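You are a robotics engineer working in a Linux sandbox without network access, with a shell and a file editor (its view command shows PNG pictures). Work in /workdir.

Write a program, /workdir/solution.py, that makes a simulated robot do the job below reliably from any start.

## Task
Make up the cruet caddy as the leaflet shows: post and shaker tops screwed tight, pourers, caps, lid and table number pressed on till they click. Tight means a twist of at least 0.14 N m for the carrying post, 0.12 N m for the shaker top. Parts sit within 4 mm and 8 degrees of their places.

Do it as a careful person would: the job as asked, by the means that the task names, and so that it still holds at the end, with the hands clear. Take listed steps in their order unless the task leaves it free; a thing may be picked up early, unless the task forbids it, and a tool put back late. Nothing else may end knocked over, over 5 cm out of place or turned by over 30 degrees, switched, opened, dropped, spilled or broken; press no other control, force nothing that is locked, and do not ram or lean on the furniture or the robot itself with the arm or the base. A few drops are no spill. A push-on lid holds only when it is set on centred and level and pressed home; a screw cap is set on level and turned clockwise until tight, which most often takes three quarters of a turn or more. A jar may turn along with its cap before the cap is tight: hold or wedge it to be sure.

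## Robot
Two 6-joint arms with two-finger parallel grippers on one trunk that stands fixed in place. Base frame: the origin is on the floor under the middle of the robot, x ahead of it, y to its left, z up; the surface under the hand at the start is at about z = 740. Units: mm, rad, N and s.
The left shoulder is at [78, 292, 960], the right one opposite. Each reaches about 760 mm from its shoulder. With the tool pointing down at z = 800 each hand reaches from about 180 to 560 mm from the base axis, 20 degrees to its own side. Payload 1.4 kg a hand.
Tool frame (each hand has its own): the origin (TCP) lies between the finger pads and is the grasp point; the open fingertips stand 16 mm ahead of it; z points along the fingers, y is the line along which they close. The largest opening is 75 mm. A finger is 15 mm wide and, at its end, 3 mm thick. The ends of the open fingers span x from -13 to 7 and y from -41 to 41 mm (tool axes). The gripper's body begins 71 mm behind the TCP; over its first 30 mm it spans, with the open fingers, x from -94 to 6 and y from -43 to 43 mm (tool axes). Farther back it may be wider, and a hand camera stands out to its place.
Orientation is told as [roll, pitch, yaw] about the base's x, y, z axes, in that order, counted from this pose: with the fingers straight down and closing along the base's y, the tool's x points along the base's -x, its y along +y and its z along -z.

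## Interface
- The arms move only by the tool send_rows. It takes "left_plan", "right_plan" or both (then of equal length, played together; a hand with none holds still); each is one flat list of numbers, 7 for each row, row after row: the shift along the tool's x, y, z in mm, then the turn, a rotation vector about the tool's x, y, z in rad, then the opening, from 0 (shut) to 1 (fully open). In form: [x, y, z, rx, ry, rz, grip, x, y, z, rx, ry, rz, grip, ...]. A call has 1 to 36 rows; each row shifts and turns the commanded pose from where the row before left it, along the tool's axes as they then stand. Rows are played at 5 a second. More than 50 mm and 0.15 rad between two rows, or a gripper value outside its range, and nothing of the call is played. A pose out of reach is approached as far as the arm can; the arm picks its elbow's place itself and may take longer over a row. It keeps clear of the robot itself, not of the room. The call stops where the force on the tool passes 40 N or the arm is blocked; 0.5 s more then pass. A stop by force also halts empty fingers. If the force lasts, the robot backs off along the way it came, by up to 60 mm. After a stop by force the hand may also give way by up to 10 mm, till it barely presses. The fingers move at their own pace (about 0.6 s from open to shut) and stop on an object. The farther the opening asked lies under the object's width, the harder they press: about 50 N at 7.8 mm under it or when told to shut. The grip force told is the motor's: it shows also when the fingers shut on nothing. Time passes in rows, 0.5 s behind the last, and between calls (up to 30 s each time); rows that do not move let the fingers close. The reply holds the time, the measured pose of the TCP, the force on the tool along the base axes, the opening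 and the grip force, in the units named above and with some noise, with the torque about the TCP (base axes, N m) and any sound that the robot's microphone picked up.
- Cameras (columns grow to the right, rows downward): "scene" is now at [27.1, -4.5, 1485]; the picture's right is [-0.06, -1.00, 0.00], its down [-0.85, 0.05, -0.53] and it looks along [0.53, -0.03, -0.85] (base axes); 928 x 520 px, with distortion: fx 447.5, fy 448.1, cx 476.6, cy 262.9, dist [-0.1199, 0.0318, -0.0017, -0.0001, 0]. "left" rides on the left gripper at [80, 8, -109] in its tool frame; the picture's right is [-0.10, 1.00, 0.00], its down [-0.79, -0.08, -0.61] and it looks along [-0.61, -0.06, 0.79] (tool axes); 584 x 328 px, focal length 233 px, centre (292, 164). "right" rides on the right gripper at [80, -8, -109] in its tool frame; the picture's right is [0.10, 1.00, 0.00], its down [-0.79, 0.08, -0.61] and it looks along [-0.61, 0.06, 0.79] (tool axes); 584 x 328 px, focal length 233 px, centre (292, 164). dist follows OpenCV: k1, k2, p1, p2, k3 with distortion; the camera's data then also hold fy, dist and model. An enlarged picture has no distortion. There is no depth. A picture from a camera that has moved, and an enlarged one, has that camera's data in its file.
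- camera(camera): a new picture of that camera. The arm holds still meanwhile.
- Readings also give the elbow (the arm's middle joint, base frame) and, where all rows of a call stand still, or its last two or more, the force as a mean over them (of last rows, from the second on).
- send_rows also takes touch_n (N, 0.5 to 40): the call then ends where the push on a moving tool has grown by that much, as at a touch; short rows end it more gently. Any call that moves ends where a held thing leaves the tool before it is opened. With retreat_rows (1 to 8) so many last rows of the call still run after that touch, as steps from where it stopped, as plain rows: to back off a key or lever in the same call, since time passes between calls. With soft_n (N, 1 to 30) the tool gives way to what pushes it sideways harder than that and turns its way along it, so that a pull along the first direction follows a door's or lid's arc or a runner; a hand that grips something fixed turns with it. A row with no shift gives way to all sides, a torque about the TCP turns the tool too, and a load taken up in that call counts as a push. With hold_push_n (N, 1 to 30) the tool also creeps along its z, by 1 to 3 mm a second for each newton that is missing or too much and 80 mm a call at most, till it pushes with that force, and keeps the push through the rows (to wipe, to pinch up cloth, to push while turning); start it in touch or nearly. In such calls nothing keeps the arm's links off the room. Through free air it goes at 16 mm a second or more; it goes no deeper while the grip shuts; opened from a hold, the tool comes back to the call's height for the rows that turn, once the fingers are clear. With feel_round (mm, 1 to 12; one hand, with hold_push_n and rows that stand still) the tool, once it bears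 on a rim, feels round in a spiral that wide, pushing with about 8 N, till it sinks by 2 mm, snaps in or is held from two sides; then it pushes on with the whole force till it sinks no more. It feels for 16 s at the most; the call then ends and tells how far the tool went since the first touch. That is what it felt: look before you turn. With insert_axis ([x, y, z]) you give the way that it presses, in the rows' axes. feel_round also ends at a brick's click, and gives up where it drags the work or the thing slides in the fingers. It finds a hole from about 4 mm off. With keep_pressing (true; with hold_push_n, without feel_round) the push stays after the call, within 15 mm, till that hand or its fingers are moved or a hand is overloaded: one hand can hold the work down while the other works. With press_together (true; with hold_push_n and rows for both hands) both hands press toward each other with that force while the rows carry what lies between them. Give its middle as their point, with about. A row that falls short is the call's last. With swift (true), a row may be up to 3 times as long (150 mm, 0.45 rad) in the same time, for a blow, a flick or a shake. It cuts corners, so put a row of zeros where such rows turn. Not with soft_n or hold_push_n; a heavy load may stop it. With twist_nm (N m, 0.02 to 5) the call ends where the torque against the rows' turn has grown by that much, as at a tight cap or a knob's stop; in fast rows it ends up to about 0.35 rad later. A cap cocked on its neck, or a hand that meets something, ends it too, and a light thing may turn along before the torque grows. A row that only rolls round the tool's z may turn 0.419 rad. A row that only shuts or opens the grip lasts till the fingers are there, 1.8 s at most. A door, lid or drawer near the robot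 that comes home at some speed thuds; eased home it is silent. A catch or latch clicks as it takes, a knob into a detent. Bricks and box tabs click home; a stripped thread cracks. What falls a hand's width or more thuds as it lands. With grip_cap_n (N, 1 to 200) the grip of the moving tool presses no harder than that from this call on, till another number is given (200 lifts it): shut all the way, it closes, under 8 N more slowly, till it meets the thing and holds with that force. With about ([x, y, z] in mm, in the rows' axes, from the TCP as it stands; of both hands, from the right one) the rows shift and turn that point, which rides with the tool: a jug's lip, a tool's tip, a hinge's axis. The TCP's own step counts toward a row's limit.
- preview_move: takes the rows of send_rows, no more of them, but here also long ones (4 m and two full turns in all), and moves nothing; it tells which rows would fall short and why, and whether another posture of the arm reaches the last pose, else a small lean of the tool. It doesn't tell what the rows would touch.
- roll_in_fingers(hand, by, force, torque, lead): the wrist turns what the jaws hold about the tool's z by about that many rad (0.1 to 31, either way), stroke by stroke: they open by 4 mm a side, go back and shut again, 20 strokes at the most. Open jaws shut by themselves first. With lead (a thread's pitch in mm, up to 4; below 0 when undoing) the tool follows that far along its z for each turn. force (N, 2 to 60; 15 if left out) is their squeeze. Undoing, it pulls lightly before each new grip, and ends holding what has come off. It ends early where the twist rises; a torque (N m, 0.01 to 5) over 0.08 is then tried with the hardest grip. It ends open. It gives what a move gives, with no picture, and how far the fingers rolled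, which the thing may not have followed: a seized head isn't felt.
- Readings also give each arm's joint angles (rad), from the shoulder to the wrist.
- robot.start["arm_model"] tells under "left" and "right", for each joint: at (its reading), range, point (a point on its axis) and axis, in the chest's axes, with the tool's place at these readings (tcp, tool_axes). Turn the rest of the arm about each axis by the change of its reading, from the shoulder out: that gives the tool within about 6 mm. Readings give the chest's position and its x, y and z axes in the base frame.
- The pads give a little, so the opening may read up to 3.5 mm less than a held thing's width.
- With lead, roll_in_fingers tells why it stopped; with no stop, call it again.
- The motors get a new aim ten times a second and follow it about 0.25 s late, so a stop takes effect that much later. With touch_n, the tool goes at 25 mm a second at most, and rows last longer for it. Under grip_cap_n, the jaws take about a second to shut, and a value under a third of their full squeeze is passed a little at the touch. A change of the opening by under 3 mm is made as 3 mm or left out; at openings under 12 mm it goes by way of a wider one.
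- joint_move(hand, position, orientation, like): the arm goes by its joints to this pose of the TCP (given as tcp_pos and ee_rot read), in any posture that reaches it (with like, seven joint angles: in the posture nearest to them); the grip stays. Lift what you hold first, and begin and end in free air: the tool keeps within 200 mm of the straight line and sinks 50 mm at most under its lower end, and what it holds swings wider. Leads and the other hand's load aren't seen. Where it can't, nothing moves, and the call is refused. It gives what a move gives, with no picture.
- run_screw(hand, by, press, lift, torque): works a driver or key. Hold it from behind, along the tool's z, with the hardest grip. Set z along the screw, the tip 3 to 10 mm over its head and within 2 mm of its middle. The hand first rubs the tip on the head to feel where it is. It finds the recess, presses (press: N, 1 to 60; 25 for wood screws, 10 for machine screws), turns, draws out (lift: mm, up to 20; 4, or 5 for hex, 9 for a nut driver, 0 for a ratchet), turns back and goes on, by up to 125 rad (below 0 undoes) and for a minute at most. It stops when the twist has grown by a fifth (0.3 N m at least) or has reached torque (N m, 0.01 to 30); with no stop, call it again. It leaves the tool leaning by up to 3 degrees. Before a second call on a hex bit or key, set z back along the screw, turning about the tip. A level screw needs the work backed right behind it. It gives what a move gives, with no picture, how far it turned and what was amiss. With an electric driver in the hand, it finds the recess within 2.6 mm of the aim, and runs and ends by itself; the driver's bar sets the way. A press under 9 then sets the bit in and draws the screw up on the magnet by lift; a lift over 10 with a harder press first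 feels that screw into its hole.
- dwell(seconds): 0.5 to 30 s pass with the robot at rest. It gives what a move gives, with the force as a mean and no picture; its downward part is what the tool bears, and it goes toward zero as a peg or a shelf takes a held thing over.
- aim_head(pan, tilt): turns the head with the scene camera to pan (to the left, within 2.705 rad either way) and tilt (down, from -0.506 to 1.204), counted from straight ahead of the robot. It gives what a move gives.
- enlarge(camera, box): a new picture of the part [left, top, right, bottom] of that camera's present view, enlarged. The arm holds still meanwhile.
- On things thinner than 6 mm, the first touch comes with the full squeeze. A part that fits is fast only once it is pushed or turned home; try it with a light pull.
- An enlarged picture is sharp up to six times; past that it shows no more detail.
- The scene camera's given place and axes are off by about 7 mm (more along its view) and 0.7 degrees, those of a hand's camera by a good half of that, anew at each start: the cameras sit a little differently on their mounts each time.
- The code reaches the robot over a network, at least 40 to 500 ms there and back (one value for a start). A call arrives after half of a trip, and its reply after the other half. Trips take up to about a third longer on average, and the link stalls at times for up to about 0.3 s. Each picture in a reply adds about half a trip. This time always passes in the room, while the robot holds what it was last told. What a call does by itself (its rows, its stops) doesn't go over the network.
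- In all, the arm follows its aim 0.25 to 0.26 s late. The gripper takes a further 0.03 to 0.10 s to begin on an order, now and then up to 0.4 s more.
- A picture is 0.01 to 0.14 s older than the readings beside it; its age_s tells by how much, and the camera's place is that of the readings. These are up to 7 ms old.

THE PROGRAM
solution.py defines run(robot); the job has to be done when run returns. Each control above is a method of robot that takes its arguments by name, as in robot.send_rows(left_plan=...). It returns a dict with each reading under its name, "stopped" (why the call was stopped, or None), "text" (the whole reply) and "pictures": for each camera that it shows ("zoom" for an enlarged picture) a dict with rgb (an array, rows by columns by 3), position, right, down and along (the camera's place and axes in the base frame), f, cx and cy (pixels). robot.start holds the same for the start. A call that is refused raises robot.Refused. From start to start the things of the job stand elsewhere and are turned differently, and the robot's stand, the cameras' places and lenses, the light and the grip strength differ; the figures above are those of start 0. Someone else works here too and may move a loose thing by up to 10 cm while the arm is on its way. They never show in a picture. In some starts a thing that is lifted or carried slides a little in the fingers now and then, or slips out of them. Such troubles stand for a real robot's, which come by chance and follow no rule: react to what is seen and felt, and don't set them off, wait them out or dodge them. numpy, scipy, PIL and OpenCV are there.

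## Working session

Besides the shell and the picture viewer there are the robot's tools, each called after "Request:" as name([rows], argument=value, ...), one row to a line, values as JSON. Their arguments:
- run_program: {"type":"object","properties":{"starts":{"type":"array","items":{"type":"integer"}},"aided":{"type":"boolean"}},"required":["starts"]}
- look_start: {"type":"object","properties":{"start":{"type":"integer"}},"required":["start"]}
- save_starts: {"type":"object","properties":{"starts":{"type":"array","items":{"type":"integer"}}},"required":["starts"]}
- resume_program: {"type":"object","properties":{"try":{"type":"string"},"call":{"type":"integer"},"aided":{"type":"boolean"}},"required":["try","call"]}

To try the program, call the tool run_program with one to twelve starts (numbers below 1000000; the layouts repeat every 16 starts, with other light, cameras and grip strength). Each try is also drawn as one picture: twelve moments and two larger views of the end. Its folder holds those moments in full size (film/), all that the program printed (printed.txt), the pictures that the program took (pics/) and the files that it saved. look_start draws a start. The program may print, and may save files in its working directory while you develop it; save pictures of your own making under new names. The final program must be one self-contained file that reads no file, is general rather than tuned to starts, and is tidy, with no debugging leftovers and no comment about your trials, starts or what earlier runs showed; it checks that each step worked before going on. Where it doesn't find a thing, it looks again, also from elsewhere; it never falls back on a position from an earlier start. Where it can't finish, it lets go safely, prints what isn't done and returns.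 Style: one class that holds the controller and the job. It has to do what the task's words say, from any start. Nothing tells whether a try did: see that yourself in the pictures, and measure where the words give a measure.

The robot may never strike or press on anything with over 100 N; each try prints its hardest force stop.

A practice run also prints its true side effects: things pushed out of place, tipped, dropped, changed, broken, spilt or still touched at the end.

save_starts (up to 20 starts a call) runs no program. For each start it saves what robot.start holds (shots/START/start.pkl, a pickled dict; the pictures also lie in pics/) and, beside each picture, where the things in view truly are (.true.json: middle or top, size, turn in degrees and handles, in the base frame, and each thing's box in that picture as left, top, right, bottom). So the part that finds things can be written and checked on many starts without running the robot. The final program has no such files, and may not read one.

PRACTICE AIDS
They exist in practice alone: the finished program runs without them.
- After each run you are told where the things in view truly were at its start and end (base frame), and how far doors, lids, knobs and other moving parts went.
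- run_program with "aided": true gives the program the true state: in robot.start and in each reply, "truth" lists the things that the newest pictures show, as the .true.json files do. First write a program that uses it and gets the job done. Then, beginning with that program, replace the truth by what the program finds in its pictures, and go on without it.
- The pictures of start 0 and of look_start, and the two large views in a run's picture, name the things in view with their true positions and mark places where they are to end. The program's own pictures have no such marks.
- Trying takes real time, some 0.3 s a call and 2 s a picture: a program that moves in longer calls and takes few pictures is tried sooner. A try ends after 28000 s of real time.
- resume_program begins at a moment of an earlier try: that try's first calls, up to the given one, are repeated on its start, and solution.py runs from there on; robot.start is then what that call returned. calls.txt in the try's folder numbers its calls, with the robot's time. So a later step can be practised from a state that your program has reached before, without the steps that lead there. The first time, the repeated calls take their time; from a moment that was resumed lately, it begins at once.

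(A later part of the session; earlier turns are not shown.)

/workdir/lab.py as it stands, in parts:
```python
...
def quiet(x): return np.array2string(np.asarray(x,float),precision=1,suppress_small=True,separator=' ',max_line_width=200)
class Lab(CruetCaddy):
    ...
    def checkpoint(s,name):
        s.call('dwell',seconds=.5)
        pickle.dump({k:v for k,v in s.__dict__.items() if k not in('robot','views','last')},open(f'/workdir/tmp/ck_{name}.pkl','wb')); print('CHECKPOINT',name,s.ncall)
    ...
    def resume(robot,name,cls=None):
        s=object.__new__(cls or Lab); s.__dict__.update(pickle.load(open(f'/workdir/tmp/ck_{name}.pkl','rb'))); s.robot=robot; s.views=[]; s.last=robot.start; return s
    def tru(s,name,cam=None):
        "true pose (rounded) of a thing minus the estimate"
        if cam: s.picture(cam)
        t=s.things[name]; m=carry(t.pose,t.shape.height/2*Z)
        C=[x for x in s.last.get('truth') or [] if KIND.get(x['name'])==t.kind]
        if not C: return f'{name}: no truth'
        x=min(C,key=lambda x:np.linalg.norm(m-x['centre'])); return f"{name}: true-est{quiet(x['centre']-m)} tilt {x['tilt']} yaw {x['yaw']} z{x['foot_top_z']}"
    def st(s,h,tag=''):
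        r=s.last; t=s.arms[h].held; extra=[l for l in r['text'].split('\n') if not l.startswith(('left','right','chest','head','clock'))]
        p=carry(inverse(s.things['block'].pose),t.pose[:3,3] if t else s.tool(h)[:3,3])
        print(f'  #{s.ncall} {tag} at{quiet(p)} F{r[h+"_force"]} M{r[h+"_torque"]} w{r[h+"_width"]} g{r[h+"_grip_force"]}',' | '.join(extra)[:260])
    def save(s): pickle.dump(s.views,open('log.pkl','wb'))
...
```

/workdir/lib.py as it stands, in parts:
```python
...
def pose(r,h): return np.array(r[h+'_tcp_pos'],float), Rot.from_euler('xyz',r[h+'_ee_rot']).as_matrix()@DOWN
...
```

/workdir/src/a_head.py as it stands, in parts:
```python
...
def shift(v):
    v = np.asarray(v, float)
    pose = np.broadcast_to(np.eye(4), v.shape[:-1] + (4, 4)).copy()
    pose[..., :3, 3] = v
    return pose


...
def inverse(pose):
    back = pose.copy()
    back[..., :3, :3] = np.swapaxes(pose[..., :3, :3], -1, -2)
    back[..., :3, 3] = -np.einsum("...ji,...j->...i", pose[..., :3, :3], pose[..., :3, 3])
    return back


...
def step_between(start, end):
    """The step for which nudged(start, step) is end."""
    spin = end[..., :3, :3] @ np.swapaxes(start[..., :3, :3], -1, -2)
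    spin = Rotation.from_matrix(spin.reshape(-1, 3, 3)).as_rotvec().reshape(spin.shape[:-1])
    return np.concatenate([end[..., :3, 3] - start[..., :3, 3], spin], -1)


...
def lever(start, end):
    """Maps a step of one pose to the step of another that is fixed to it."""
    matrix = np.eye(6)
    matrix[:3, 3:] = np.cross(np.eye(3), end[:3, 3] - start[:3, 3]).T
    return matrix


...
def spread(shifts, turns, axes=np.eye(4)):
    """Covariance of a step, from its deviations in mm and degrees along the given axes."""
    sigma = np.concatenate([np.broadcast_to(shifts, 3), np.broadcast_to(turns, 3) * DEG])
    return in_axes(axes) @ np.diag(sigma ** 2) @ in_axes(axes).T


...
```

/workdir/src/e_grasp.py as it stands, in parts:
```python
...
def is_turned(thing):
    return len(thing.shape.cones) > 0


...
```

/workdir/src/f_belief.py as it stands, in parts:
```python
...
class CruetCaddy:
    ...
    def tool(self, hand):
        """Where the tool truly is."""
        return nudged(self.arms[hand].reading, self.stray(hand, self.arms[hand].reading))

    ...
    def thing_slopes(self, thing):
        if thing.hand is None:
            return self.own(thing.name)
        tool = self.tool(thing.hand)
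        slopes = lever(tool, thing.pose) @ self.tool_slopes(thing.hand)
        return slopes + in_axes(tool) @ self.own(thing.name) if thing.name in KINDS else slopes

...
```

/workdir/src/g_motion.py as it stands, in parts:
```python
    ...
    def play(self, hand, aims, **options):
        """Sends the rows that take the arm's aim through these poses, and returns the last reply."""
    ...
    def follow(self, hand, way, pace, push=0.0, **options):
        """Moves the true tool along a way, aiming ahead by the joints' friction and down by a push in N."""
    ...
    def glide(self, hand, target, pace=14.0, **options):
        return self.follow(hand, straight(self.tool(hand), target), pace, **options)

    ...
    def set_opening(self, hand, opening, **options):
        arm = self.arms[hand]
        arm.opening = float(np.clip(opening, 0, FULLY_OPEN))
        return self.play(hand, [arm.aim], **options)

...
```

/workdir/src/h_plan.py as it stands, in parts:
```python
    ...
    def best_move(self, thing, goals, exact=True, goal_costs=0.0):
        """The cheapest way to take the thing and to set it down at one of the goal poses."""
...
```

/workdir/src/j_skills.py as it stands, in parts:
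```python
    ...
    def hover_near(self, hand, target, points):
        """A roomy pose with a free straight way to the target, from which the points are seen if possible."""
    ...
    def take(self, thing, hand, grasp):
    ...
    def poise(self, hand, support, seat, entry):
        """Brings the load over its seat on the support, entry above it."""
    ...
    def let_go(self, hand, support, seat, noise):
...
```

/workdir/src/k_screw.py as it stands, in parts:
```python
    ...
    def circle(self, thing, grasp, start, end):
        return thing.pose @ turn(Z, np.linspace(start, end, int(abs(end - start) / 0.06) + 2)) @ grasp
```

```bash
cd /workdir && cat src/g_motion.py src/h_plan.py src/i_look.py src/j_skills.py src/k_screw.py
```

```text
    # ---- Moving -------------------------------------------------------------------------------

    def play(self, hand, aims, **options):
        """Sends the rows that take the arm's aim through these poses, and returns the last reply."""
        arm = self.arms[hand]
        for part in np.array_split(np.array(aims), (len(aims) + 35) // 36):
            steps = step_between(np.eye(4), inverse(np.array([arm.aim, *part[:-1]])) @ part)
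            steps /= np.max([np.linalg.norm(steps[:, :3], axis=1) / 49.9, np.linalg.norm(steps[:, 3:], axis=1) / 0.149,
                             np.ones(len(steps))], 0)[:, None]
            rows = np.c_[steps, np.full(len(part), arm.opening / FULLY_OPEN)]
            reply = self.call("send_rows", **{hand + "_plan": rows.ravel().tolist()}, **options)
            if reply["stopped"]:
                arm.aim = arm.reading
                break
            for step in steps:
                arm.aim = arm.aim @ nudged(np.eye(4), step)
            if "hold_push_n" in options:
                arm.aim = shift(np.array(reply[hand + "_force"]) / -STIFFNESS) @ arm.reading
        return reply

    def follow(self, hand, way, pace, push=0.0, **options):
        """Moves the true tool along a way, aiming ahead by the joints' friction and down by a push in N."""
        arm = self.arms[hand]
        readings = self.reading_for(hand, way)
        readings[0] = arm.reading
        readings = np.array([arm.reading, *paced(arm.side, readings, pace)])
        joints = stray_slopes(arm.side, readings)[..., :6]
        damped = np.linalg.pinv(joints * ROW_WEIGHTS[:, None], rcond=1e-3) * ROW_WEIGHTS
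        lead, aims = damped[0] @ step_between(arm.reading, arm.aim), []
        for i in range(1, len(readings)):
            lead = np.clip(lead + 5 * damped[i] @ step_between(readings[i - 1], readings[i]), -FRICTION, FRICTION)
            aims.append(shift(-push / STIFFNESS * Z) @ nudged(readings[i], joints[i] @ lead))
        reply = self.play(hand, aims, **options)
        if len(aims) > 3 and not (push or options or reply["stopped"]):
            miss = step_between(readings[-1], arm.reading)
            arm.aim = nudged(arm.aim, miss * np.clip(way_length(readings[-1], arm.reading) / 6, 0.3, 1))
        return reply

    def glide(self, hand, target, pace=14.0, **options):
        return self.follow(hand, straight(self.tool(hand), target), pace, **options)

    def settle(self, hand, target, point=np.zeros(3), within=0.6):
        """Corrects the tool's place till a point of its frame is where the target pose wants it."""
        arm = self.arms[hand]
        for _ in range(5):
            step = step_between(self.tool(hand) @ shift(point), target @ shift(point))
            if np.linalg.norm(step[:3] * [1, 1, 0.4]) < within and np.linalg.norm(step[3:]) < DEG:
                return
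            step[3:] *= np.linalg.norm(step[3:]) > 0.5 * DEG
            self.play(hand, [nudged(arm.aim @ shift(point), step) @ shift(-point)])

    def set_opening(self, hand, opening, **options):
        arm = self.arms[hand]
        arm.opening = float(np.clip(opening, 0, FULLY_OPEN))
        return self.play(hand, [arm.aim], **options)

    def room(self, hand, tools):
        """The gap from an arm and its load to everything else, at each pose; none beyond the arm's reach."""
        arm = self.arms[hand]
        centres, radii = arm_balls(arm.side, tools, max(arm.width, arm.opening))
        if arm.held:
            balls = shape_balls(arm.held.shape)
            centres = np.concatenate([centres, carry(tools @ arm.held.in_hand, balls[:, :3])], 1)
            radii = np.r_[radii, balls[:, 3]]
        gaps = gap_to([thing for thing in self.things.values() if thing.hand != hand], centres, radii, 50.0)
        other = OTHER[hand]
        near, sizes = arm_balls(SIDES[other], self.tool(other)[None], self.arms[other].width)
        near, sizes = near[0, sizes > 5], sizes[sizes > 5]
        apart = np.linalg.norm(centres[:, radii > 5, None] - near, axis=-1) - radii[radii > 5, None] - sizes
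        gaps = np.min([gaps, (centres[..., 2] - radii).min(-1) - TABLE, apart.min((1, 2)) - 15], 0)
        return np.where(posture(arm.side, self.reading_for(hand, tools, 2)).margin > 0, gaps, -np.inf)

    def leg(self, hand, start, end):
        """The way between two poses; a load that is upright at both stays so."""
        arm = self.arms[hand]
        way = swing(arm.side, start, end)
        if arm.held and min((pose @ arm.held.in_hand)[2, 2] for pose in (start, end)) > 0.99:
            way[1:-1] = levelled(way[1:-1] @ arm.held.in_hand) @ inverse(arm.held.in_hand)
        return way

    def find_way(self, hand, goal, margin):
        """The shortest way found that keeps the margin; straight up from its ends it may keep less."""
        start = self.tool(hand)
        lifts = shift(np.outer([0, 30, 60, 100, 140, 190], Z))
        direct = self.leg(hand, start, goal)
        moves = self.random.uniform([-130, -110, 0, 0, 0, -0.6], [70, 110, 260, 0, 0, 0.6], (150, 6))
        vias = nudged(direct[self.random.integers(len(direct), size=len(moves))], moves)
        nodes = np.concatenate([lifts @ start, lifts @ goal, vias[self.room(hand, vias) > margin + 5][:40]])
        lengths = way_length(nodes[:, None], nodes[None]) + 40
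        gaps = self.room(hand, nodes)
        ways, last = {}, len(lifts)
        for i in np.flatnonzero(gaps < margin):
            column = np.arange(len(nodes)) // last == i // last
            lengths[i, ~column] = lengths[~column, i] = np.inf
        for _ in range(400):
            before = dijkstra(np.where(lengths < np.inf, lengths, 0), indices=0, return_predecessors=True)[1]
            if before[last] < 0:
                return None
            chain = [last]
            while chain[0] != 0:
                chain.insert(0, before[chain[0]])
            for i, j in zip(chain, chain[1:]):
                if (i, j) not in ways:
                    upward = i // last == j // last < 2
                    ways[i, j] = straight(nodes[i], nodes[j]) if upward else self.leg(hand, nodes[i], nodes[j])
                    need = min(margin, gaps[i // last * last] - 1) if upward else margin
                    if not self.room(hand, ways[i, j][1:]).min() > need:
                        lengths[i, j] = lengths[j, i] = np.inf
                        break
            else:
                return np.concatenate([start[None]] + [ways[pair][1:] for pair in zip(chain, chain[1:])])
        return None

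    def travel(self, hand, goal):
        for margin in (30, 20, 12, 6):
            way = self.find_way(hand, goal, margin)
            if way is not None:
                if self.follow(hand, way, 26.0 if self.arms[hand].held else 40.0)["stopped"]:
                    raise Setback(f"the {hand} arm was stopped on its way")
                return
        raise Setback(f"no free way for the {hand} arm")

    def park(self, hand):
        home = shift([200, 520 * SIDES[hand], 980]) @ DOWN
        if way_length(self.tool(hand), home) > 60:
            self.travel(hand, home)

    # ---- Planning ---------------------------------------------------------------------------

    def others(self, *names):
        return [thing for thing in self.things.values() if thing.name not in names]

    def pose_costs(self, hand, tools, opening, obstacles, lifts):
        """How awkward each tool pose is, with the way straight up from it; infinite if it can't be had."""
        flat = tools.reshape(-1, 4, 4)
        costs = np.zeros(len(flat))
        for lift in lifts:
            live = np.flatnonzero(costs < np.inf)
            arm = posture(SIDES[hand], self.reading_for(hand, shift(lift * Z) @ flat[live], 1))
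            cramped = 5 * np.maximum(1 - arm.margin / 0.35, 0) ** 2 + 0.5 * (arm.angles[:, 4] - np.pi / 2) ** 2
            costs[live] = np.where(arm.margin < 0.02, np.inf, np.maximum(costs[live], cramped))
        gaps = np.full(len(flat), np.inf)
        for lift in lifts:
            live = np.flatnonzero((costs < np.inf) & (gaps > 1.5))
            if len(live):
                gap = clearance(SIDES[hand], shift(lift * Z) @ flat[live], opening, obstacles)
                gaps[live] = np.minimum(gaps[live], gap)
        costs += np.where(gaps < 1.5, np.inf, 10 * np.maximum(1 - gaps / 14, 0) ** 2)
        return costs.reshape(tools.shape[:-2])

    def grasp_costs(self, hand, thing, poses, grasps, play):
        """Costs, by grasp and pose of the thing, of holding it there and of opening by play."""
        tools = poses[None] @ grasps[:, None]
        rise = max(35.0, thing.shape.height - GRIPS[thing.kind][2][-1] + 25 if poses[0, 2, 2] > 0.8 else 0)
        return self.pose_costs(hand, tools, GRIPS[thing.kind][0] + play, self.others(thing.name), (0, rise / 2, rise))

    def grasp_choices(self, thing, exact):
        """The thing's grasps and their costs, and the poses that it can't be told from."""
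        if not is_turned(thing):
            return *flat_grasps(thing.kind), thing.pose[None]
        if is_upright(thing):
            return *standing_grasps(thing.kind), thing.pose @ SPINS
        return *lying_grasps(thing, np.arange(0, 360, 180 if exact else 15) * DEG), thing.pose[None]

    def best_move(self, thing, goals, exact=True, goal_costs=0.0):
        """The cheapest way to take the thing and to set it down at one of the goal poses."""
        grasps, own_costs, poses = self.grasp_choices(thing, exact)
        best = Record(cost=np.inf)
        for hand in SIDES:
            picks = self.grasp_costs(hand, thing, poses, grasps, 20)
            costs = own_costs + picks.min(1)
            usable = [i for i in np.argsort(costs)[:40 if exact else 6] if costs[i] < best.cost]
            if usable:
                totals = self.grasp_costs(hand, thing, goals, grasps[usable], 10) + costs[usable, None] + goal_costs
                row, goal = np.unravel_index(totals.argmin(), totals.shape)
                if totals[row, goal] < best.cost:
                    i = usable[row]
                    spin = inverse(thing.pose) @ poses[picks[i].argmin()]
                    best = Record(cost=totals[row, goal], hand=hand, grasp=spin @ grasps[i],
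                                  goal=goals[goal] @ inverse(spin), parts=(own_costs[i], picks[i].min()))
        return best

    def free_spots(self, thing):
        """Roomy places on the table that both arms can reach, the roomiest first."""
        spots = np.array([(x, y, TABLE + 10) for x in range(260, 521, 20) for y in range(-440, 441, 20)], float)
        room = gap_to(self.others(thing.name), spots[:, None], 0.0, 130.0)
        chosen = []
        for i in np.argsort(-room + 0.15 * np.abs(spots[:, 1]) + 0.1 * np.abs(spots[:, 0] - 340)):
            if room[i] > np.ptp(thing.shape.rim[:, 0]) / 2 + 35 and all(
                    np.linalg.norm(spots[i] - other) > 65 for other in chosen):
                chosen.append(spots[i])
        return chosen[:10]

    def best_stopover(self, thing, goals):
        """The cheapest move to a place on the table from which the thing can go on to a goal."""
        best = Record(cost=np.inf)
        middle = carry(thing.pose, thing.shape.middle)
        spins = SPINS if is_turned(thing) and is_upright(thing) else SPINS[::3]
        onward = {}
        for spot in self.free_spots(thing):
            stops = shift([*spot[:2], 0]) @ spins @ shift([*-middle[:2], 0]) @ thing.pose
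            grasps, own_costs, poses = self.grasp_choices(changed(thing, pose=stops[0]), True)
            costs = np.full(len(stops), np.inf)
            for hand in SIDES:
                if hand not in onward:
                    onward[hand] = own_costs + self.grasp_costs(hand, thing, goals, grasps, 10).min(1)
                usable = np.argsort(onward[hand])[:6]
                totals = self.grasp_costs(hand, thing, stops, grasps[usable], 20) + onward[hand][usable, None]
                costs = np.minimum(costs, totals.min(0) if len(poses) == 1 else totals.min())
            if costs.min() < best.cost:
                move = self.best_move(thing, stops, False, costs)
                best = move if move.cost < best.cost else best
        return best

    # ---- Keeping track ------------------------------------------------------------------------

    def viewpoints(self, hand, point, distances, margin):
        """Free tool poses that point at a place from these distances, in many attitudes."""
        count, side = 400, SIDES[hand]
        facing = heading(point - arm_base(side)) + self.random.uniform(-0.7, 0.7, count)
        tools = (shift(point) @ turn(Z, facing) @ leaning_tool(self.random.uniform(-0.3, 1.0, count))
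                 @ turn(Z, self.random.normal(0, 0.6, count)) @ shift(np.outer(self.random.uniform(*distances, count), -Z)))
        tools = tools[posture(side, tools).margin > 0.2]
        return tools[self.room(hand, tools) > margin] if len(tools) else tools

    def see_landmarks(self, view, names):
        """Corrects the filter by those of the named things that show well, the largest first."""
        lengths = {name: len(contour(view, self.things[name], self.blockers(view))[0])
                   for name in names if name in self.things}
        return [name for name in sorted(lengths, key=lengths.get, reverse=True)[:5]
                if lengths[name] > 30 and self.observe(view, self.things[name])]

    def calibrate(self, hand):
        """Learns where the hand's camera sits, and how the arm strays, from a few looks at the block."""
        arm, middle = self.arms[hand], carry(self.things["block"].pose, BLOCK_TOP * Z)
        fingers = self.fingers(hand)
        self.observe(self.picture(hand, carry(fingers.pose, box_corners((-25, -55, -25), (10, 55, 25)))), fingers)
        for _ in range(5):
            tools = self.viewpoints(hand, middle, (120, 260), 48)
            slopes, slot = stray_slopes(arm.side, tools), self.slots[hand]
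            doubts = slopes @ self.doubt[slot, slot] @ np.swapaxes(slopes, 1, 2)
            gains = np.linalg.slogdet(doubts + LOCAL_STRAY)[1] - way_length(self.tool(hand), tools) / 200
            self.travel(hand, tools[gains.argmax()])
            self.see_landmarks(self.picture(hand), ["block"])

    # ---- Taking and setting down --------------------------------------------------------------

    def close_up(self, camera, things, margin=8.0):
        """An enlarged view of the things, as far as they are in the camera's field."""
        points = np.concatenate([carry(thing.pose, box_corners(thing.shape.rim.min(0) - margin,
                                                               thing.shape.rim.max(0) + margin)) for thing in things])
        return self.picture(camera, points, 6.0 if camera == "scene" else 4.0)

    def hover_near(self, hand, target, points):
        """A roomy pose with a free straight way to the target, from which the points are seen if possible."""
        ups, backs = np.array(list(product((0, 15, 30, 50, 75, 105, 140, 180), (0, 25, 50, 80)))).T
        hovers = shift(np.outer(ups, Z)) @ target @ shift(np.outer(backs, -Z))
        gaps, need = self.room(hand, hovers), min(self.room(hand, target[None])[0] - 0.5, 5)
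        blockers = [thing for thing in self.things.values() if thing.hand is None]
        seen = np.array([in_sight(changed(self.cameras[hand], pose=hover @ self.arms[hand].mount), points,
                                  blockers).mean() for hover in hovers])
        costs = way_length(hovers, target) / 100 - 2 * seen + 4 * np.maximum(1 - gaps / 22, 0)
        for i in np.argsort(costs):
            if gaps[i] > 6 and self.room(hand, straight(hovers[i], target)).min() > need:
                return hovers[i]
        raise Setback(f"no free approach for the {hand} arm")

    def attach(self, hand, thing):
        """Notes that the pads have centred the thing and hold it."""
        tool = self.tool(hand)
        slopes = in_axes(tool).T @ (self.thing_slopes(thing) - lever(tool, thing.pose) @ self.tool_slopes(hand))
        held = inverse(tool) @ thing.pose
        pinch = shift(held[:3, 3] + held[:3, 2] * np.dot(8 * Z - held[:3, 3], held[:3, 2]))
        across = unit(Y - held[:3, 2] * held[1, 2]) if is_turned(thing) else held[:3, 1] * np.sign(held[1, 1])
        centring = np.r_[-pinch[1, 3] * Y, np.cross(across, Y)]
        thing.hand, thing.in_hand = hand, nudged(pinch, centring) @ inverse(pinch) @ held
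        to_origin = lever(pinch, held)
        self.redefine(thing.name, to_origin @ np.diag([1, 0, 1, 0, 1, 0]) @ lever(held, pinch) @ slopes,
                      to_origin @ spread([0.7, 0.3, 0.7], [0.6, 1.2, 0.6]) @ to_origin.T)
        thing.pose, self.arms[hand].held = self.thing_pose(thing), thing

    def take(self, thing, hand, grasp):
        arm, width = self.arms[hand], GRIPS[thing.kind][0]
        self.park(OTHER[hand])
        arm.opening = min(width + 20, FULLY_OPEN)
        marks = carry(thing.pose, thing.shape.rim + unit(thing.shape.rim - thing.shape.middle) * 3)
        self.travel(hand, self.hover_near(hand, thing.pose @ grasp, marks))
        self.see_landmarks(self.picture(hand), ["block", "stand"])
        self.observe(self.close_up(hand, [thing], 14), thing)
        start = self.tool(hand)
        near = nudged(thing.pose @ grasp, np.r_[unit(start[:3, 3] - (thing.pose @ grasp)[:3, 3]) * 12, 0, 0, 0])
        self.glide(hand, near)
        self.observe(self.close_up(hand, [thing]), thing)
        self.glide(hand, thing.pose @ grasp, 6)
        self.settle(hand, thing.pose @ grasp, within=1.0)
        self.set_opening(hand, 0)
        self.attach(hand, thing)
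        self.glide(hand, shift(30 * Z) @ self.tool(hand), 8)

    def tool_for(self, thing, pose):
        """The tool's pose that gives a held thing this pose; a turned part keeps its spin."""
        return pose @ inverse(thing.in_hand)

    def look_at_fit(self, hand, support):
        thing = self.arms[hand].held
        self.see_landmarks(self.picture(hand), ["block"])
        for camera in (hand, "scene"):
            view = self.close_up(camera, [thing] + ([] if support.name == "block" else [support]))
            self.observe(view, support)
            self.observe(view, thing)

    def poise(self, hand, support, seat, entry):
        """Brings the load over its seat on the support, entry above it."""
        thing = self.arms[hand].held
        above = lambda gap: self.tool_for(thing, support.pose @ shift((entry + gap) * Z) @ seat)
        marks = carry(support.pose @ seat, [(30 * np.cos(a), 30 * np.sin(a), entry + 3) for a in range(6)])
        self.travel(hand, self.hover_near(hand, above(14), marks))
        self.look_at_fit(hand, support)
        self.glide(hand, above(14))
        self.glide(hand, above(5), 6)
        self.settle(hand, above(5), thing.in_hand[:3, 3])
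        self.look_at_fit(hand, support)
        self.settle(hand, above(4), thing.in_hand[:3, 3])

    def let_go(self, hand, support, seat, noise):
        arm = self.arms[hand]
        thing, arm.held = arm.held, None
        self.set_opening(hand, GRIPS[thing.kind][0] + 12)
        pose = support.pose @ seat
        self.put(thing.name, pose, noise, lever(support.pose, pose) @ self.thing_slopes(support))
        self.glide(hand, self.hover_near(hand, self.tool(hand), pose[None, :3, 3]))

    # ---- Screwing -----------------------------------------------------------------------------

    def best_arc(self, thing, hands):
        """The hand and grasp that can turn a standing part farthest in one stroke, and the stroke's ends."""
        angles = np.arange(72) * 5 * DEG
        best = Record(worth=0.0)
        for hand in hands:
            grasps, own_costs = standing_grasps(thing.kind)
            tools = (thing.pose @ turn(Z, angles))[None] @ grasps[:, None]
            costs = self.pose_costs(hand, tools, GRIPS[thing.kind][0] + 10, self.others(thing.name), (0,))
            for grasp, own_cost, row in zip(grasps, own_costs, np.tile(costs, 2)):
                for limit in (3.0, 6.0, 9.0):
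                    ends = np.flatnonzero(np.diff(np.r_[0, row < limit, 0])).reshape(-1, 2)
                    for first, after in ends:
                        worth = min(after - first - 1, 40) / (4 + limit + own_cost)
                        if worth > best.worth:
                            best = Record(worth=worth, hand=hand, grasp=grasp, start=(after - 1) * 5 * DEG,
                                          end=max(first, after - 41) * 5 * DEG)
        return best

    def circle(self, thing, grasp, start, end):
        return thing.pose @ turn(Z, np.linspace(start, end, int(abs(end - start) / 0.06) + 2)) @ grasp
```

```bash
cd /workdir && for f in solution.py lab.py lay.py dev.py mock.py show.py feas.py py; do echo "### $f"; cat $f; done
```

```text
### solution.py
import sys; sys.path.insert(0,'/workdir')
from lab import *
def run(robot):
    s=Lab.resume(robot,'post'); h='right'; a=s.arms[h]; B=s.things['block']; t=a.held
    for x in s.arms.values(): x.aim=x.reading
    try:
        s.verbose=False; s.loosen('post',spread(3,2)); s.look_at_fit(h,B)
        r=s.glide(h,shift(-20*Z)@s.tool(h),3,touch_n=8); s.st(h,'touch')
        s.let_go(h,B,shift([0,8,34]),spread(.1,.1)); t=s.things['post']
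        m=s.best_arc(t,SIDES); print(m.hand,np.degrees([m.start,m.end,np.arccos(-m.grasp[2,2])])); h=m.hand; a=s.arms[h]; s.park(OTHER[h])
        a.opening=40; T=s.circle(t,m.grasp,m.start,m.end)[0]; s.travel(h,s.hover_near(h,T,t.pose[None,:3,3])); s.see_landmarks(s.picture(h),['block','post']); s.glide(h,T)
        for k in range(14):
            s.see_landmarks(s.picture(h),['block','post']); s.settle(h,s.circle(t,m.grasp,m.start,m.end)[0],within=1)
            s.set_opening(h,0); o=[s.last[h+'_torque'][2]]; A=np.linspace(m.start,m.end,4)
            for a0,a1 in zip(A,A[1:]):
                r=s.follow(h,s.circle(t,m.grasp,a0,a1),14,push=10,twist_nm=.2); o.append(r[h+'_torque'][2])
                if r['stopped']: break
            s.st(h,f'stroke {o}'); print(s.tru('post','scene'),s.tru('block')[:45])
            if r['stopped']: s.checkpoint('tight'); break
            s.set_opening(h,40); s.follow(h,s.circle(t,m.grasp,m.end,m.start),30)
    finally: s.save(); print(s.ncall,s.last['clock'])
### lab.py
from lay import *
import os
def quiet(x): return np.array2string(np.asarray(x,float),precision=1,suppress_small=True,separator=' ',max_line_width=200)
class Lab(CruetCaddy):
    verbose=True
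    def __init__(s,robot):
        super().__init__(robot); s.views=[]; s.truth={}; s.last=robot.start; s.ncall=0; s.tag=''
    def call(s,control,**k):
        r=super().call(control,**k); s.last={**s.last,**r}; s.ncall+=1
        pass
        if r.get('stopped') and 'as much as was asked' not in r['stopped']: print(f'   #{s.ncall} STOP',control,r['stopped'][:150])
        return r
    def picture(s,camera,points=None,most=6.0):
        v=super().picture(camera,points,most)
        s.views.append(dict(view=changed(v,rgb=v.rgb.astype(np.uint8),levels={}),n=s.ncall,tag=s.tag,truth=s.last.get('truth'),
            things={n:changed(t,shape=None) for n,t in s.things.items()},arms={h:changed(a,held=None,stray=a.stray.copy(),local=a.local.copy()) for h,a in s.arms.items()},doubt=s.doubt.astype(np.float32),scene_error=s.scene_error.copy()))
        return v
    def sight(s,view,thing,noise=0.0):
        if os.environ.get('MOCK'): return None
        f=super().sight(view,thing,noise)
        if f and s.verbose and f.seen>=8:
            d=step_between(s.thing_pose(thing),f.pose); print(f'   #{s.ncall} {view.camera[0]} {thing.name}: n{f.seen} sup {f.support:.2f} sur {f.surprise:.1f} d{quiet(d*[1,1,1,57,57,57])}')
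        return f
    def checkpoint(s,name):
        s.call('dwell',seconds=.5)
        pickle.dump({k:v for k,v in s.__dict__.items() if k not in('robot','views','last')},open(f'/workdir/tmp/ck_{name}.pkl','wb')); print('CHECKPOINT',name,s.ncall)
    @staticmethod
    def resume(robot,name,cls=None):
        s=object.__new__(cls or Lab); s.__dict__.update(pickle.load(open(f'/workdir/tmp/ck_{name}.pkl','rb'))); s.robot=robot; s.views=[]; s.last=robot.start; return s
    def tru(s,name,cam=None):
        "true pose (rounded) of a thing minus the estimate"
        if cam: s.picture(cam)
        t=s.things[name]; m=carry(t.pose,t.shape.height/2*Z)
        C=[x for x in s.last.get('truth') or [] if KIND.get(x['name'])==t.kind]
        if not C: return f'{name}: no truth'
        x=min(C,key=lambda x:np.linalg.norm(m-x['centre'])); return f"{name}: true-est{quiet(x['centre']-m)} tilt {x['tilt']} yaw {x['yaw']} z{x['foot_top_z']}"
    def st(s,h,tag=''):
        r=s.last; t=s.arms[h].held; extra=[l for l in r['text'].split('\n') if not l.startswith(('left','right','chest','head','clock'))]
        p=carry(inverse(s.things['block'].pose),t.pose[:3,3] if t else s.tool(h)[:3,3])
        print(f'  #{s.ncall} {tag} at{quiet(p)} F{r[h+"_force"]} M{r[h+"_torque"]} w{r[h+"_width"]} g{r[h+"_grip_force"]}',' | '.join(extra)[:260])
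    def save(s): pickle.dump(s.views,open('log.pkl','wb'))
    def truth_survey(s,start=None):
        for h in SIDES:
            s.follow(h,swing(SIDES[h],s.tool(h),shift([200,520*SIDES[h],980])@DOWN),40)
        s.call('aim_head',pan=0.0,tilt=1.0); s.cameras['scene']=s.picture('scene')
        start=int(os.getcwd().split('start')[-1]) if start is None else start
        T=truth(start%16); T.update({n:t for n,t in from_truth(s.last.get('truth') or []).items() if ' ' not in n})
        if 'lid' not in T: T['lid']=mk('lid',shift(lid(start%16)))
        for n,t in T.items(): s.put(n,t.pose,spread([.4,.4,.05],[.02,.02,.4]) if n not in('lid','stand','holder') and t.pose[2,2]>.5 else spread([5,5,.3],[.1,.1,2]))
        s.put('leaflet',shift([760,0,740])@turn(Z,np.pi/2),spread(1,1))
def load(run):
    V=pickle.load(open(glob.glob(f'/workdir/runs/{run}*/log.pkl')[0],'rb'))
    for e in V:
        e['view'].rgb=e['view'].rgb.astype(np.float32)
        for t in e['things'].values(): t.shape=SHAPES[t.kind]
    return V
### lay.py
from dev import *
import json
KIND={'cruet caddy block':'block','ceramic oil cruet':'oil','ceramic vinegar cruet':'vinegar','salt shaker':'salt','pepper shaker':'pepper','toothpick pot':'pot','napkin pack':'napkins','tapas menu':'menu','carrying post':'post','table number':'number','steel pourer':'pourer','pourer cap':'cap','shaker top':'top','toothpick pot lid':'lid'}
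def mk(kind,pose,name=None): return Record(name=name or kind,kind=kind,shape=SHAPES[kind],pose=pose,spread=spread([1,1,0],[0,0,.5]))
def from_truth(TT):
    T={}
    for t in TT:
        k=KIND[t['name']]; S=SHAPES[k]; c=np.array(t['centre']); R=turn(Z,t['yaw']*DEG)
        if t['tilt']>45: P=shift(c)@R@turn(Y,np.pi/2)@shift(-S.height/2*Z)
        else: P=shift([*c[:2],t['foot_top_z'][0]])@R
        n=k if k not in('pourer','cap','top') else k+(' 1' if k+' 1' not in T else ' 2')
        T[n]=mk(k,P,n)
    if 'post' in T: T['stand']=mk('stand',T['post'].pose@shift([-55,0,-4]))
    if 'menu' in T: T['holder']=mk('holder',T['menu'].pose@shift([0,0,-4]))
    return T
def truth(i):
    T={}
    for c in ['scene','left','right']:
        for t in json.load(open(f'/workdir/shots/{i}/pics/000_{c}.true.json'))['things']: T[(t['name'],tuple(t['centre']))]=t
    return from_truth(T.values())
def lid(i):
    p=pickle.load(open(f'/workdir/shots/{i}/start.pkl','rb'))['pictures']['scene']; a=p['rgb'].astype(float)
    m=(a[...,2]>1.8*a[...,0])&(a[...,2]>1.4*a[...,1])&(a[...,2]>70); n,l,st,c=cv2.connectedComponentsWithStats(m.astype(np.uint8)); k=1+st[1:,4].argmax()
    u=cv2.undistortPoints(c[k][None,None],np.array([[p['f'],0,p['cx']],[0,p['fy'],p['cy']],[0,0,1]]),p['dist'])[0,0]*p['f']+[p['cx'],p['cy']]
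    return on_level(mkview(p),u,756)-16*Z
### dev.py
import pickle,sys,time,glob
src=''.join(open(f).read() for f in sorted(glob.glob('/workdir/src/[a-y]_*.py')))
exec(compile(src,'src','exec'))
np.set_printoptions(precision=2,suppress=True,linewidth=170)
import lib
def mkview(p):
    T=np.eye(4); T[:3,:3]=Rotation.from_matrix(np.array([p['right'],p['down'],p['along']]).T).as_matrix(); T[:3,3]=p['position']
    return Record(rgb=p['rgb'].astype(np.float32),pose=T,f=p['f'],centre=np.array([p['cx'],p['cy']]),size=np.array(p['rgb'].shape[1::-1]),faint=4.0,levels={})
def tcp(st,h):
    p,R=lib.pose(st,h); T=np.eye(4); T[:3,:3]=R; T[:3,3]=p; return T
def draw(view,things,blockers=(),s=1,crop=None,gamma=1):
    im=cv2.resize((255*(view.rgb/255)**gamma).astype(np.uint8)[...,::-1],None,fx=s,fy=s,interpolation=cv2.INTER_CUBIC).copy(); P=[]
    for t in things:
        _,px,n=contour(view,t,[*things,*blockers],spacing=5); P.append(px)
        for u in px: cv2.circle(im,tuple(int(round(x*16)) for x in u*s-0.5),14,(255,0,255),-1,cv2.LINE_AA,4)
    if crop:
        c=project(view,carry(things[0].pose,things[0].shape.middle))[0]*s
        im=cv2.getRectSubPix(im,crop,(float(c[0]),float(c[1])))
    return im
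def grid(ims,cols,f='tmp/a.png'):
    ims=list(ims); ims+=[ims[0]*0]*(-len(ims)%cols)
    cv2.imwrite(f,np.vstack([np.hstack(ims[i:i+cols]) for i in range(0,len(ims),cols)]))
### mock.py
"""kinematic stand-in for the robot: blank pictures, checks row limits. python3 mock.py START runs solution.py"""
from dev import *
import os,runpy
class Mock:
    class Refused(Exception): pass
    def __init__(s,i):
        s.start=pickle.load(open(f'/workdir/shots/{i}/start.pkl','rb')); s.T={h:read_tool(s.start,h) for h in SIDES}; s.w={h:75. for h in SIDES}; s.t=0; s.n=0
        s.M={h:inverse(s.T[h])@camera_pose(s.start['pictures'][h]) for h in SIDES}; s.scene=camera_pose(s.start['pictures']['scene'])
    def reply(s):
        r=dict(stopped=None,text='',clock=s.t); s.n+=1
        for h in SIDES:
            r.update({h+'_tcp_pos':s.T[h][:3,3].tolist(),h+'_ee_rot':Rotation.from_matrix((s.T[h]@DOWN)[:3,:3]).as_euler('xyz').tolist(),h+'_width':s.w[h],h+'_force':[0,0,0],h+'_mean force':[0,0,0],h+'_torque':[0,0,0],h+'_grip_force':0})
        return r
    def send_rows(s,left_plan=None,right_plan=None,**k):
        for h,p in(('left',left_plan),('right',right_plan)):
            if p is None: continue
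            assert all(type(x) is float for x in p); p=np.reshape(p,(-1,7)); assert 1<=len(p)<=36; s.t+=.2*len(p)+.5
            for r in p:
                assert np.linalg.norm(r[:3])<=50 and np.linalg.norm(r[3:6])<=.15 and 0<=r[6]<=1,r
                s.T[h]=s.T[h]@nudged(np.eye(4),r[:6]); s.w[h]=75*r[6]
                if posture(SIDES[h],s.T[h]).margin<-.03: print('MOCK: out of range',posture(SIDES[h],s.T[h]).angles)
        return s.reply()
    def dwell(s,seconds): return s.reply()
    def aim_head(s,pan,tilt): return s.reply()
    def pic(s,c,box=None):
        p=dict(s.start['pictures'][c]); P=s.scene if c=='scene' else s.T[c]@s.M[c]; H,W=p['rgb'].shape[:2]
        p.update(position=P[:3,3],right=P[:3,0],down=P[:3,1],along=P[:3,2],rgb=p['rgb']*0+128)
        if box:
            assert 0<=box[0]<box[2]<=W and 0<=box[1]<box[3]<=H,box
            z=W/(box[2]-box[0]); p.update(f=p['f']*z,cx=(p['cx']-box[0])*z,cy=(p['cy']-box[1])*z); p.pop('dist',0)
        return p
    def camera(s,camera): return dict(pictures={camera:s.pic(camera)},text='')
    def enlarge(s,camera,box): return dict(pictures={'zoom':s.pic(camera,box)},text='')
if __name__=='__main__':
    i=int(sys.argv[1]); d=f'/workdir/tmp/mock_start{i}'; os.makedirs(d,exist_ok=True); os.chdir(d); os.environ['MOCK']='1'
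    m=Mock(i); t=time.time(); runpy.run_path('/workdir/solution.py')['run'](m); print('mock ok',m.n,m.t,time.time()-t)
### show.py
"""show.py RUN n:thing,thing ... overlays the state after that picture's fits (taken from the next picture if the arm stood still)"""
from lab import *
def state(e):
    s=object.__new__(CruetCaddy); s.things=e['things']; s.arms=e['arms']; s.doubt=e['doubt'].astype(float); s.scene_error=e['scene_error']
    sizes={"scene":6,**dict.fromkeys(KINDS,6)}
    for hand in SIDES: sizes.update({hand:len(STRAY_SIZES),hand+" local":6,hand+" mount":6})
    ends=np.cumsum(list(sizes.values())); s.slots={n:slice(x-k,x) for (n,k),x in zip(sizes.items(),ends)}
    for t in s.things.values():
        if t.hand: s.arms[t.hand].held=t
    return s
if __name__=='__main__':
    V={e['n']:e for e in load(sys.argv[1])}; ims=[]
    for a in sys.argv[2:]:
        n,*names=a.split(':'); e=V[int(n)]; s=state(e); v=e['view']; names=[x.replace('_',' ') for x in names[0].split(',')] if names else []; F=[]
        for nm in names:
            f=s.sight(v,s.things[nm])
            if f: F.append(f); print(n,nm,f.seen,round(f.support,2),round(f.surprise,1),quiet(step_between(s.things[nm].pose,f.pose)*[1,1,1,57,57,57]))
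        k=float(os.environ.get('K',1.4)); im=draw(v,F,s.blockers(v),s=k*584/v.size[0],gamma=.75)
        ims.append(cv2.resize(im if v.camera=='scene' else im[::-1,::-1],(int(584*k),int(328*k))))
    grid(ims,int(os.environ.get('C',2)))
### feas.py
from lay import *
GO=dict(post=('block',0,8,30),number=('post',0,0,138),menu=('block',57.6,61,8),napkins=('block',-58.4,61,6),oil=('block',-75,8,10),vinegar=('block',75,8,10))
GO.update({'pourer 1':('oil',0,0,101),'pourer 2':('vinegar',0,0,101),'cap 1':('pourer 1',0,0,37),'cap 2':('pourer 2',0,0,37),'salt':('block',-75,-54,10),'pepper':('block',75,-54,10),'pot':('block',0,-54,10),'lid':('pot',0,0,45),'top 1':('salt',0,0,50),'top 2':('pepper',0,0,50)})
for i in map(int,sys.argv[1:]):
    c=CruetCaddy(); c.things=truth(i); c.reading_for=lambda h,t:t
    if 'lid' not in c.things: c.things['lid']=mk('lid',shift(lid(i)))
    o=[]; t0=time.time()
    for n,(on,*xyz) in GO.items():
        if n not in c.things: continue
        t=c.things[n]; g=c.things[on].pose@shift(xyz); G=g@(SPINS if is_turned(t) else SPINS[::18])
        m=c.best_move(t,G); s=f'{n}:{m.cost:.1f}'
        tl=lambda m:f"{m.hand[0]}{np.degrees(np.arccos(-(m.goal@m.grasp)[2,2])):.0f}"
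        if m.cost<np.inf: s+=tl(m)
        if m.cost>5 and n not in('menu','post'):
            m=c.best_stopover(t,G); s+=f'/{m.cost:.1f}'+(tl(m) if m.cost<np.inf else '')
        o.append(s); t.pose=g
    print(i,f'{time.time()-t0:.0f}s',' '.join(o),flush=True)
### py
#!/bin/bash
cd /workdir; rm -f tmp/a.png; PYTHONPATH=/workdir:$PYTHONPATH exec python3 "$@"
```

View /workdir/start0/pics/000_scene.png

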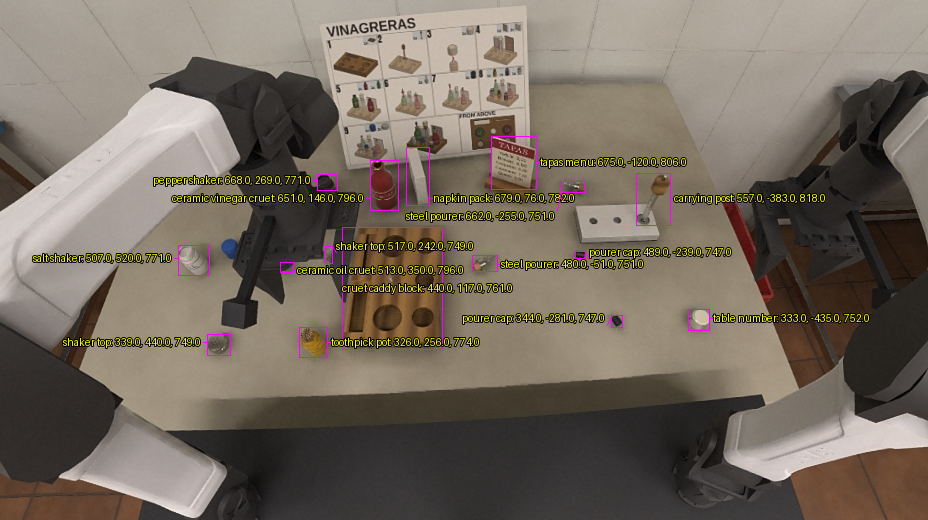

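```bash
cd /workdir && ls runs && tail -5 runs/017_start0/calls.txt | cut -c1-200 && tail -12 runs/017_start0/printed.txt | cut -c1-400; ls runs/017_start0
```

```text
002_start8
003_start8
004_start8
005_start8
006_start8
007_start8
008_start12
008_start5
008_start8
009_start12
009_start8
010_start0
011_start0
012_start3
012_start9
013_start0
014_start0
015_start0
016_start0
016_start21
017_start0
132 253.6 s send_rows
133 254.6 s send_rows
134 257.3 s send_rows
135 257.4 s camera
136 258.6 s dwell
post: true-est[-0.3 -0.  -1.9] tilt 0 yaw -109.0 z[772.0, 920.0] block: true-est[ 0.  -0.1  6. ] tilt 0 yaw -2
  #108 stroke [-0.02, 0.06, 0.06, 0.08] at[ -1.    9.4 157.3] F[0.3, -1.0, 3.9] M[-0.17, -0.45, 0.08] w26.5 g50.7 
post: true-est[-0.3 -0.  -2.9] tilt 0 yaw 52.0 z[771.0, 919.0] block: true-est[ 0.  -0.1  6. ] tilt 0 yaw -2
  #116 stroke [-0.02, 0.06, 0.08, 0.06] at[ -0.9  10.1 157.9] F[5.1, -3.2, 3.2] M[-0.06, -0.24, 0.06] w26.9 g49.5 
post: true-est[-0.3 -0.  -2.9] tilt 0 yaw -147.0 z[771.0, 919.0] block: true-est[ 0.  -0.1  6. ] tilt 0 yaw -2
  #124 stroke [-0.07, 0.09, 0.02, 0.02] at[ -1.    9.7 157.7] F[1.8, -1.1, 5.3] M[-0.22, -0.42, 0.02] w26.9 g50.1 
post: true-est[-0.3  0.  -3.9] tilt 0 yaw 15.0 z[770.0, 918.0] block: true-est[ 0.  -0.1  6. ] tilt 0 yaw -2
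   #134 STOP send_rows stopped in row 9 (left hand): the torque grew by the amount asked; the commanded pose is now the measured one
  #134 stroke [0.01, -0.17] at[ -0.4   7.2 159.5] F[4.0, -1.5, 4.2] M[-0.11, -0.1, -0.17] w26.5 g50.0 stopped in row 9 (left hand): the torque grew by the amount asked; the commanded pose is now the measured one
post: true-est[-0.3  0.  -3.9] tilt 0 yaw -23.0 z[770.0, 918.0] block: true-est[-1.  -0.1  6. ] tilt 0 yaw -2
CHECKPOINT tight 136
136 258.6
calls.txt
film
film.png
log.pkl
pics
printed.txt
solution.py
```

```bash
cd /workdir && cat > solution.py <<'EOF'
import sys; sys.path.insert(0,'/workdir')
from lab import *
def run(robot):
    s=Lab.resume(robot,'tight'); h='left'; a=s.arms[h]; B=s.things['block']; t=s.things['post']; s.verbose=False
    print([k for k in robot.start.keys()])
    try:
        for tw in (.15,.2,.3,.45,.7,1.0):
            g=inverse(t.pose)@s.tool(h)
            r=s.follow(h,s.circle(t,g,0,-.4),4,push=15,twist_nm=tw); s.st(h,f'tw {tw}'); g2=inverse(t.pose)@s.tool(h); print(np.degrees(step_between(g,g2)[5]),s.tru('post','scene'),s.tru('block')[:55])
            s.set_opening(h,40); s.glide(h,t.pose@g,10); s.set_opening(h,0); print(s.last[h+'_torque'])
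    finally: s.save(); print(s.ncall,s.last['clock'])
EOF
```

```text
(no output)
```

Request:
resume_program(try="017_start0", call=136, aided=true)

```text
start 0: the program ran to its end; ended at 298 s after 30 calls; force stops 0; side effects: cruet post is still touched; picture: runs/018_start0/film.png
truly, at the start (base frame, mm): cruet caddy block middle [440.0, 117.0, 761.0], turned -3.0 degrees; ceramic oil cruet middle [513.0, 350.0, 796.0], turned -136.0 degrees; ceramic vinegar cruet middle [651.0, 146.0, 796.0], turned 83.0 degrees; salt shaker middle [507.0, 520.0, 771.0], turned -100.0 degrees; pepper shaker middle [668.0, 269.0, 771.0], turned -124.0 degrees; toothpick pot middle [326.0, 256.0, 774.0], turned 72.0 degrees; napkin pack middle [679.0, 76.0, 782.0], turned -168.0 degrees; tapas menu middle [675.0, -120.0, 806.0], turned -117.0 degrees; carrying post middle [557.0, -383.0, 818.0], turned -91.0 degrees; table number middle [333.0, -435.0, 752.0], turned 167.0 degrees; steel pourer middle [480.0, -51.0, 751.0], turned -61.0 degrees; pourer cap middle [489.0, -239.0, 747.0], turned 79.0 degrees; steel pourer middle [662.0, -255.0, 751.0], turned 69.0 degrees; pourer cap middle [344.0, -281.0, 747.0], turned 25.0 degrees; shaker top middle [517.0, 242.0, 749.0], turned -98.0 degrees; shaker top middle [339.0, 440.0, 749.0], turned 41.0 degrees
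truly, at the end (base frame, mm): cruet caddy block middle [439.0, 117.0, 761.0], turned -3.0 degrees; ceramic oil cruet middle [513.0, 350.0, 796.0], turned -136.0 degrees; ceramic vinegar cruet middle [651.0, 146.0, 796.0], turned 83.0 degrees; salt shaker middle [507.0, 520.0, 771.0], turned -100.0 degrees; pepper shaker middle [668.0, 269.0, 771.0], turned -124.0 degrees; toothpick pot middle [326.0, 256.0, 774.0], turned 72.0 degrees; napkin pack middle [679.0, 76.0, 782.0], turned -168.0 degrees; tapas menu middle [675.0, -120.0, 806.0], turned -117.0 degrees; carrying post middle [440.0, 125.0, 844.0], turned -33.0 degrees; table number middle [333.0, -435.0, 752.0], turned 167.0 degrees; steel pourer middle [480.0, -51.0, 751.0], turned -61.0 degrees; pourer cap middle [489.0, -239.0, 747.0], turned 79.0 degrees; steel pourer middle [662.0, -255.0, 751.0], turned 69.0 degrees; pourer cap middle [344.0, -281.0, 747.0], turned 25.0 degrees; shaker top middle [517.0, 242.0, 749.0], turned -98.0 degrees; shaker top middle [339.0, 440.0, 749.0], turned 41.0 degrees
 g50.1 stopped in row 4 (left hand): the torque grew by the amount asked; the commanded pose is now the measured one
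-0.916056191757674 post: true-est[-0.3  0.  -3.9] tilt 0 yaw -24.0 z[770.0, 918.0] block: true-est[-1.  -0.1  6. ] tilt 0 yaw -2.0 z[740.0
[0.07, 0.04, -0.07]
   #142 STOP send_rows stopped in row 4 (left hand): the torque grew by the amount asked; the commanded pose is now the measured one
  #142 tw 0.2 at[ -0.4   7.1 158. ] F[1.3, -0.2, 3.7] M[0.01, -0.21, -0.04] w26.5 g50.0 stopped in row 4 (left hand): the torque grew by the amount asked; the commanded pose is now the measured one
-1.8859605932761019 post: true-est[-0.3  0.  -3.9] tilt 0 yaw -26.0 z[770.0, 918.0] block: true-est[-1.  -0.1  6. ] tilt 0 yaw -2.0 z[740.0
[-0.08, -0.05, 0.05]
   #147 STOP send_rows stopped in row 8 (left hand): the torque grew by the amount asked; the commanded pose is now the measured one
  #147 tw 0.3 at[ -0.7   6.8 155.2] F[3.4, -0.7, 2.7] M[-0.12, -0.25, 0.03] w26.5 g50.1 stopped in row 8 (left hand): the torque grew by the amount asked; the commanded pose is now the measured one
-8.240887705285788 post: true-est[-0.3  0.  -3.9] tilt 0 yaw -33.0 z[770.0, 918.0] block: true-est[-1.  -0.1  6. ] tilt 0 yaw -2.0 z[740.0
[0.03, 0.14, -0.13]
   #152 STOP send_rows stopped in row 4 (left hand): the torque grew by the amount asked; the commanded pose is now the measured one
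  #152 tw 0.45 at[  0.1   7.6 152.8] F[0.7, 0.4, 2.2] M[-0.15, -0.29, -0.05] w26.9 g50.0 stopped in row 4 (left hand): the torque grew by the amount asked; the commanded pose is now the measured one
-1.9911701942528757 post: true-est[-0.3  0.  -3.9] tilt 0 yaw -33.0 z[770.0, 918.0] block: true-est[-1.  -0.1  6. ] tilt 0 yaw -2.0 z[740.0
[-0.03, 0.0, -0.02]
   #157 STOP send_rows stopped in row 13 (left hand): the torque grew by the amount asked; the commanded pose is now the measured one
  #157 tw 0.7 at[  0.5   8.1 151.2] F[1.4, -0.1, 2.8] M[-0.17, -0.03, 0.02] w26.5 g49.5 stopped in row 13 (left hand): the torque grew by the amount asked; the commanded pose is now the measured one
-13.442540237775145 post: true-est[-0.3  0.  -3.9] tilt 0 yaw -33.0 z[770.0, 918.0] block: true-est[-1.  -0.1  6. ] tilt 0 yaw -2.0 z[740.0
[0.1, 0.14, -0.08]
  #162 tw 1.0 at[  0.6   8.1 148.2] F[-1.3, 1.1, 9.5] M[-0.07, -0.11, 0.66] w26.9 g49.7 
-19.62726527357672 post: true-est[-0.3  0.  -3.9] tilt 0 yaw -33.0 z[770.0, 918.0] block: true-est[-1.  -0.1  6. ] tilt 0 yaw -3.0 z[740.0
[0.04, 0.06, -0.03]
166 298.5
```

```bash
cd /workdir && head -3 runs/018_start0/printed.txt | cut -c1-700
```

```text
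['stopped', 'text', 'clock', 'left_tcp_pos', 'left_ee_rot', 'left_force', 'left_mean force', 'left_torque', 'left_width', 'left_grip_force', 'left_joint angles', 'left_elbow', 'right_tcp_pos', 'right_ee_rot', 'right_force', 'right_mean force', 'right_torque', 'right_width', 'right_grip_force', 'right_joint angles', 'right_elbow', 'chest position', 'chest axes', 'head pan, tilt', 'truth', 'pictures', 'arm_model']
   #137 STOP send_rows stopped in row 4 (left hand): the torque grew by the amount asked; the commanded pose is now the measured one
  #137 tw 0.15 at[ -0.8   6.4 159.1] F[4.6, -1.7, 4.7] M[0.0, -0.13, -0.09] w26.5 g50.1 stopped in row 4 (left hand): the torque grew by the amount asked; the commanded pose is now the measured one
```

```bash
cd /workdir && cat >> lab.py <<'EOF'
def fetch(s,name,on,xyz,entry):
    t=s.things[name]; S=s.things[on]; g=S.pose@shift(xyz); G=g@(SPINS if is_turned(t) else SPINS[::18])
    m=s.best_move(t,G); print(name,'cost',round(m.cost,1),m.cost<np.inf and (m.hand,round(np.degrees(np.arccos(-(m.goal@m.grasp)[2,2]))),quiet(m.grasp[:3,3])))
    s.take(t,m.hand,m.grasp); s.st(m.hand,'taken'); seat=inverse(S.pose)@m.goal
    s.poise(m.hand,S,seat,entry); s.st(m.hand,'poised'); print(s.tru(name,'scene'),'|',s.tru(on)); return m.hand,S,seat
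EOF
cat > solution.py <<'EOF'
import sys; sys.path.insert(0,'/workdir')
from lab import *
def run(robot):
    s=Lab.resume(robot,'tight'); h='left'; a=s.arms[h]; B=s.things['block']; t=s.things['post']; s.verbose=False
    try:
        g=inverse(t.pose)@s.tool(h); s.follow(h,s.circle(t,g,0,-.4),4,push=15,twist_nm=.35); s.set_opening(h,45)
        s.put('post',B.pose@shift([0,8,30]),spread(.1,.1),lever(B.pose,B.pose@shift([0,8,30]))@s.thing_slopes(B))
        s.glide(h,s.hover_near(h,s.tool(h),t.pose[None,:3,3]))
        h,S,seat=fetch(s,'number','post',[0,0,138],10); s.checkpoint('number')
        r=s.glide(h,shift(-16*Z)@s.tool(h),3,touch_n=8); s.st(h,'touch'); print(s.tru('number','scene'))
        for k in range(5):
            r=s.play(h,[shift(-3*Z)@s.arms[h].aim]); s.st(h,'push'); print([k for k in r if 'sound' in k],s.tru('number','scene'))
        s.let_go(h,S,seat,spread(.2,.2)); print(s.tru('number','scene'))
    finally: s.save(); print(s.ncall,s.last['clock'])
EOF
```

```text
(no output)
```

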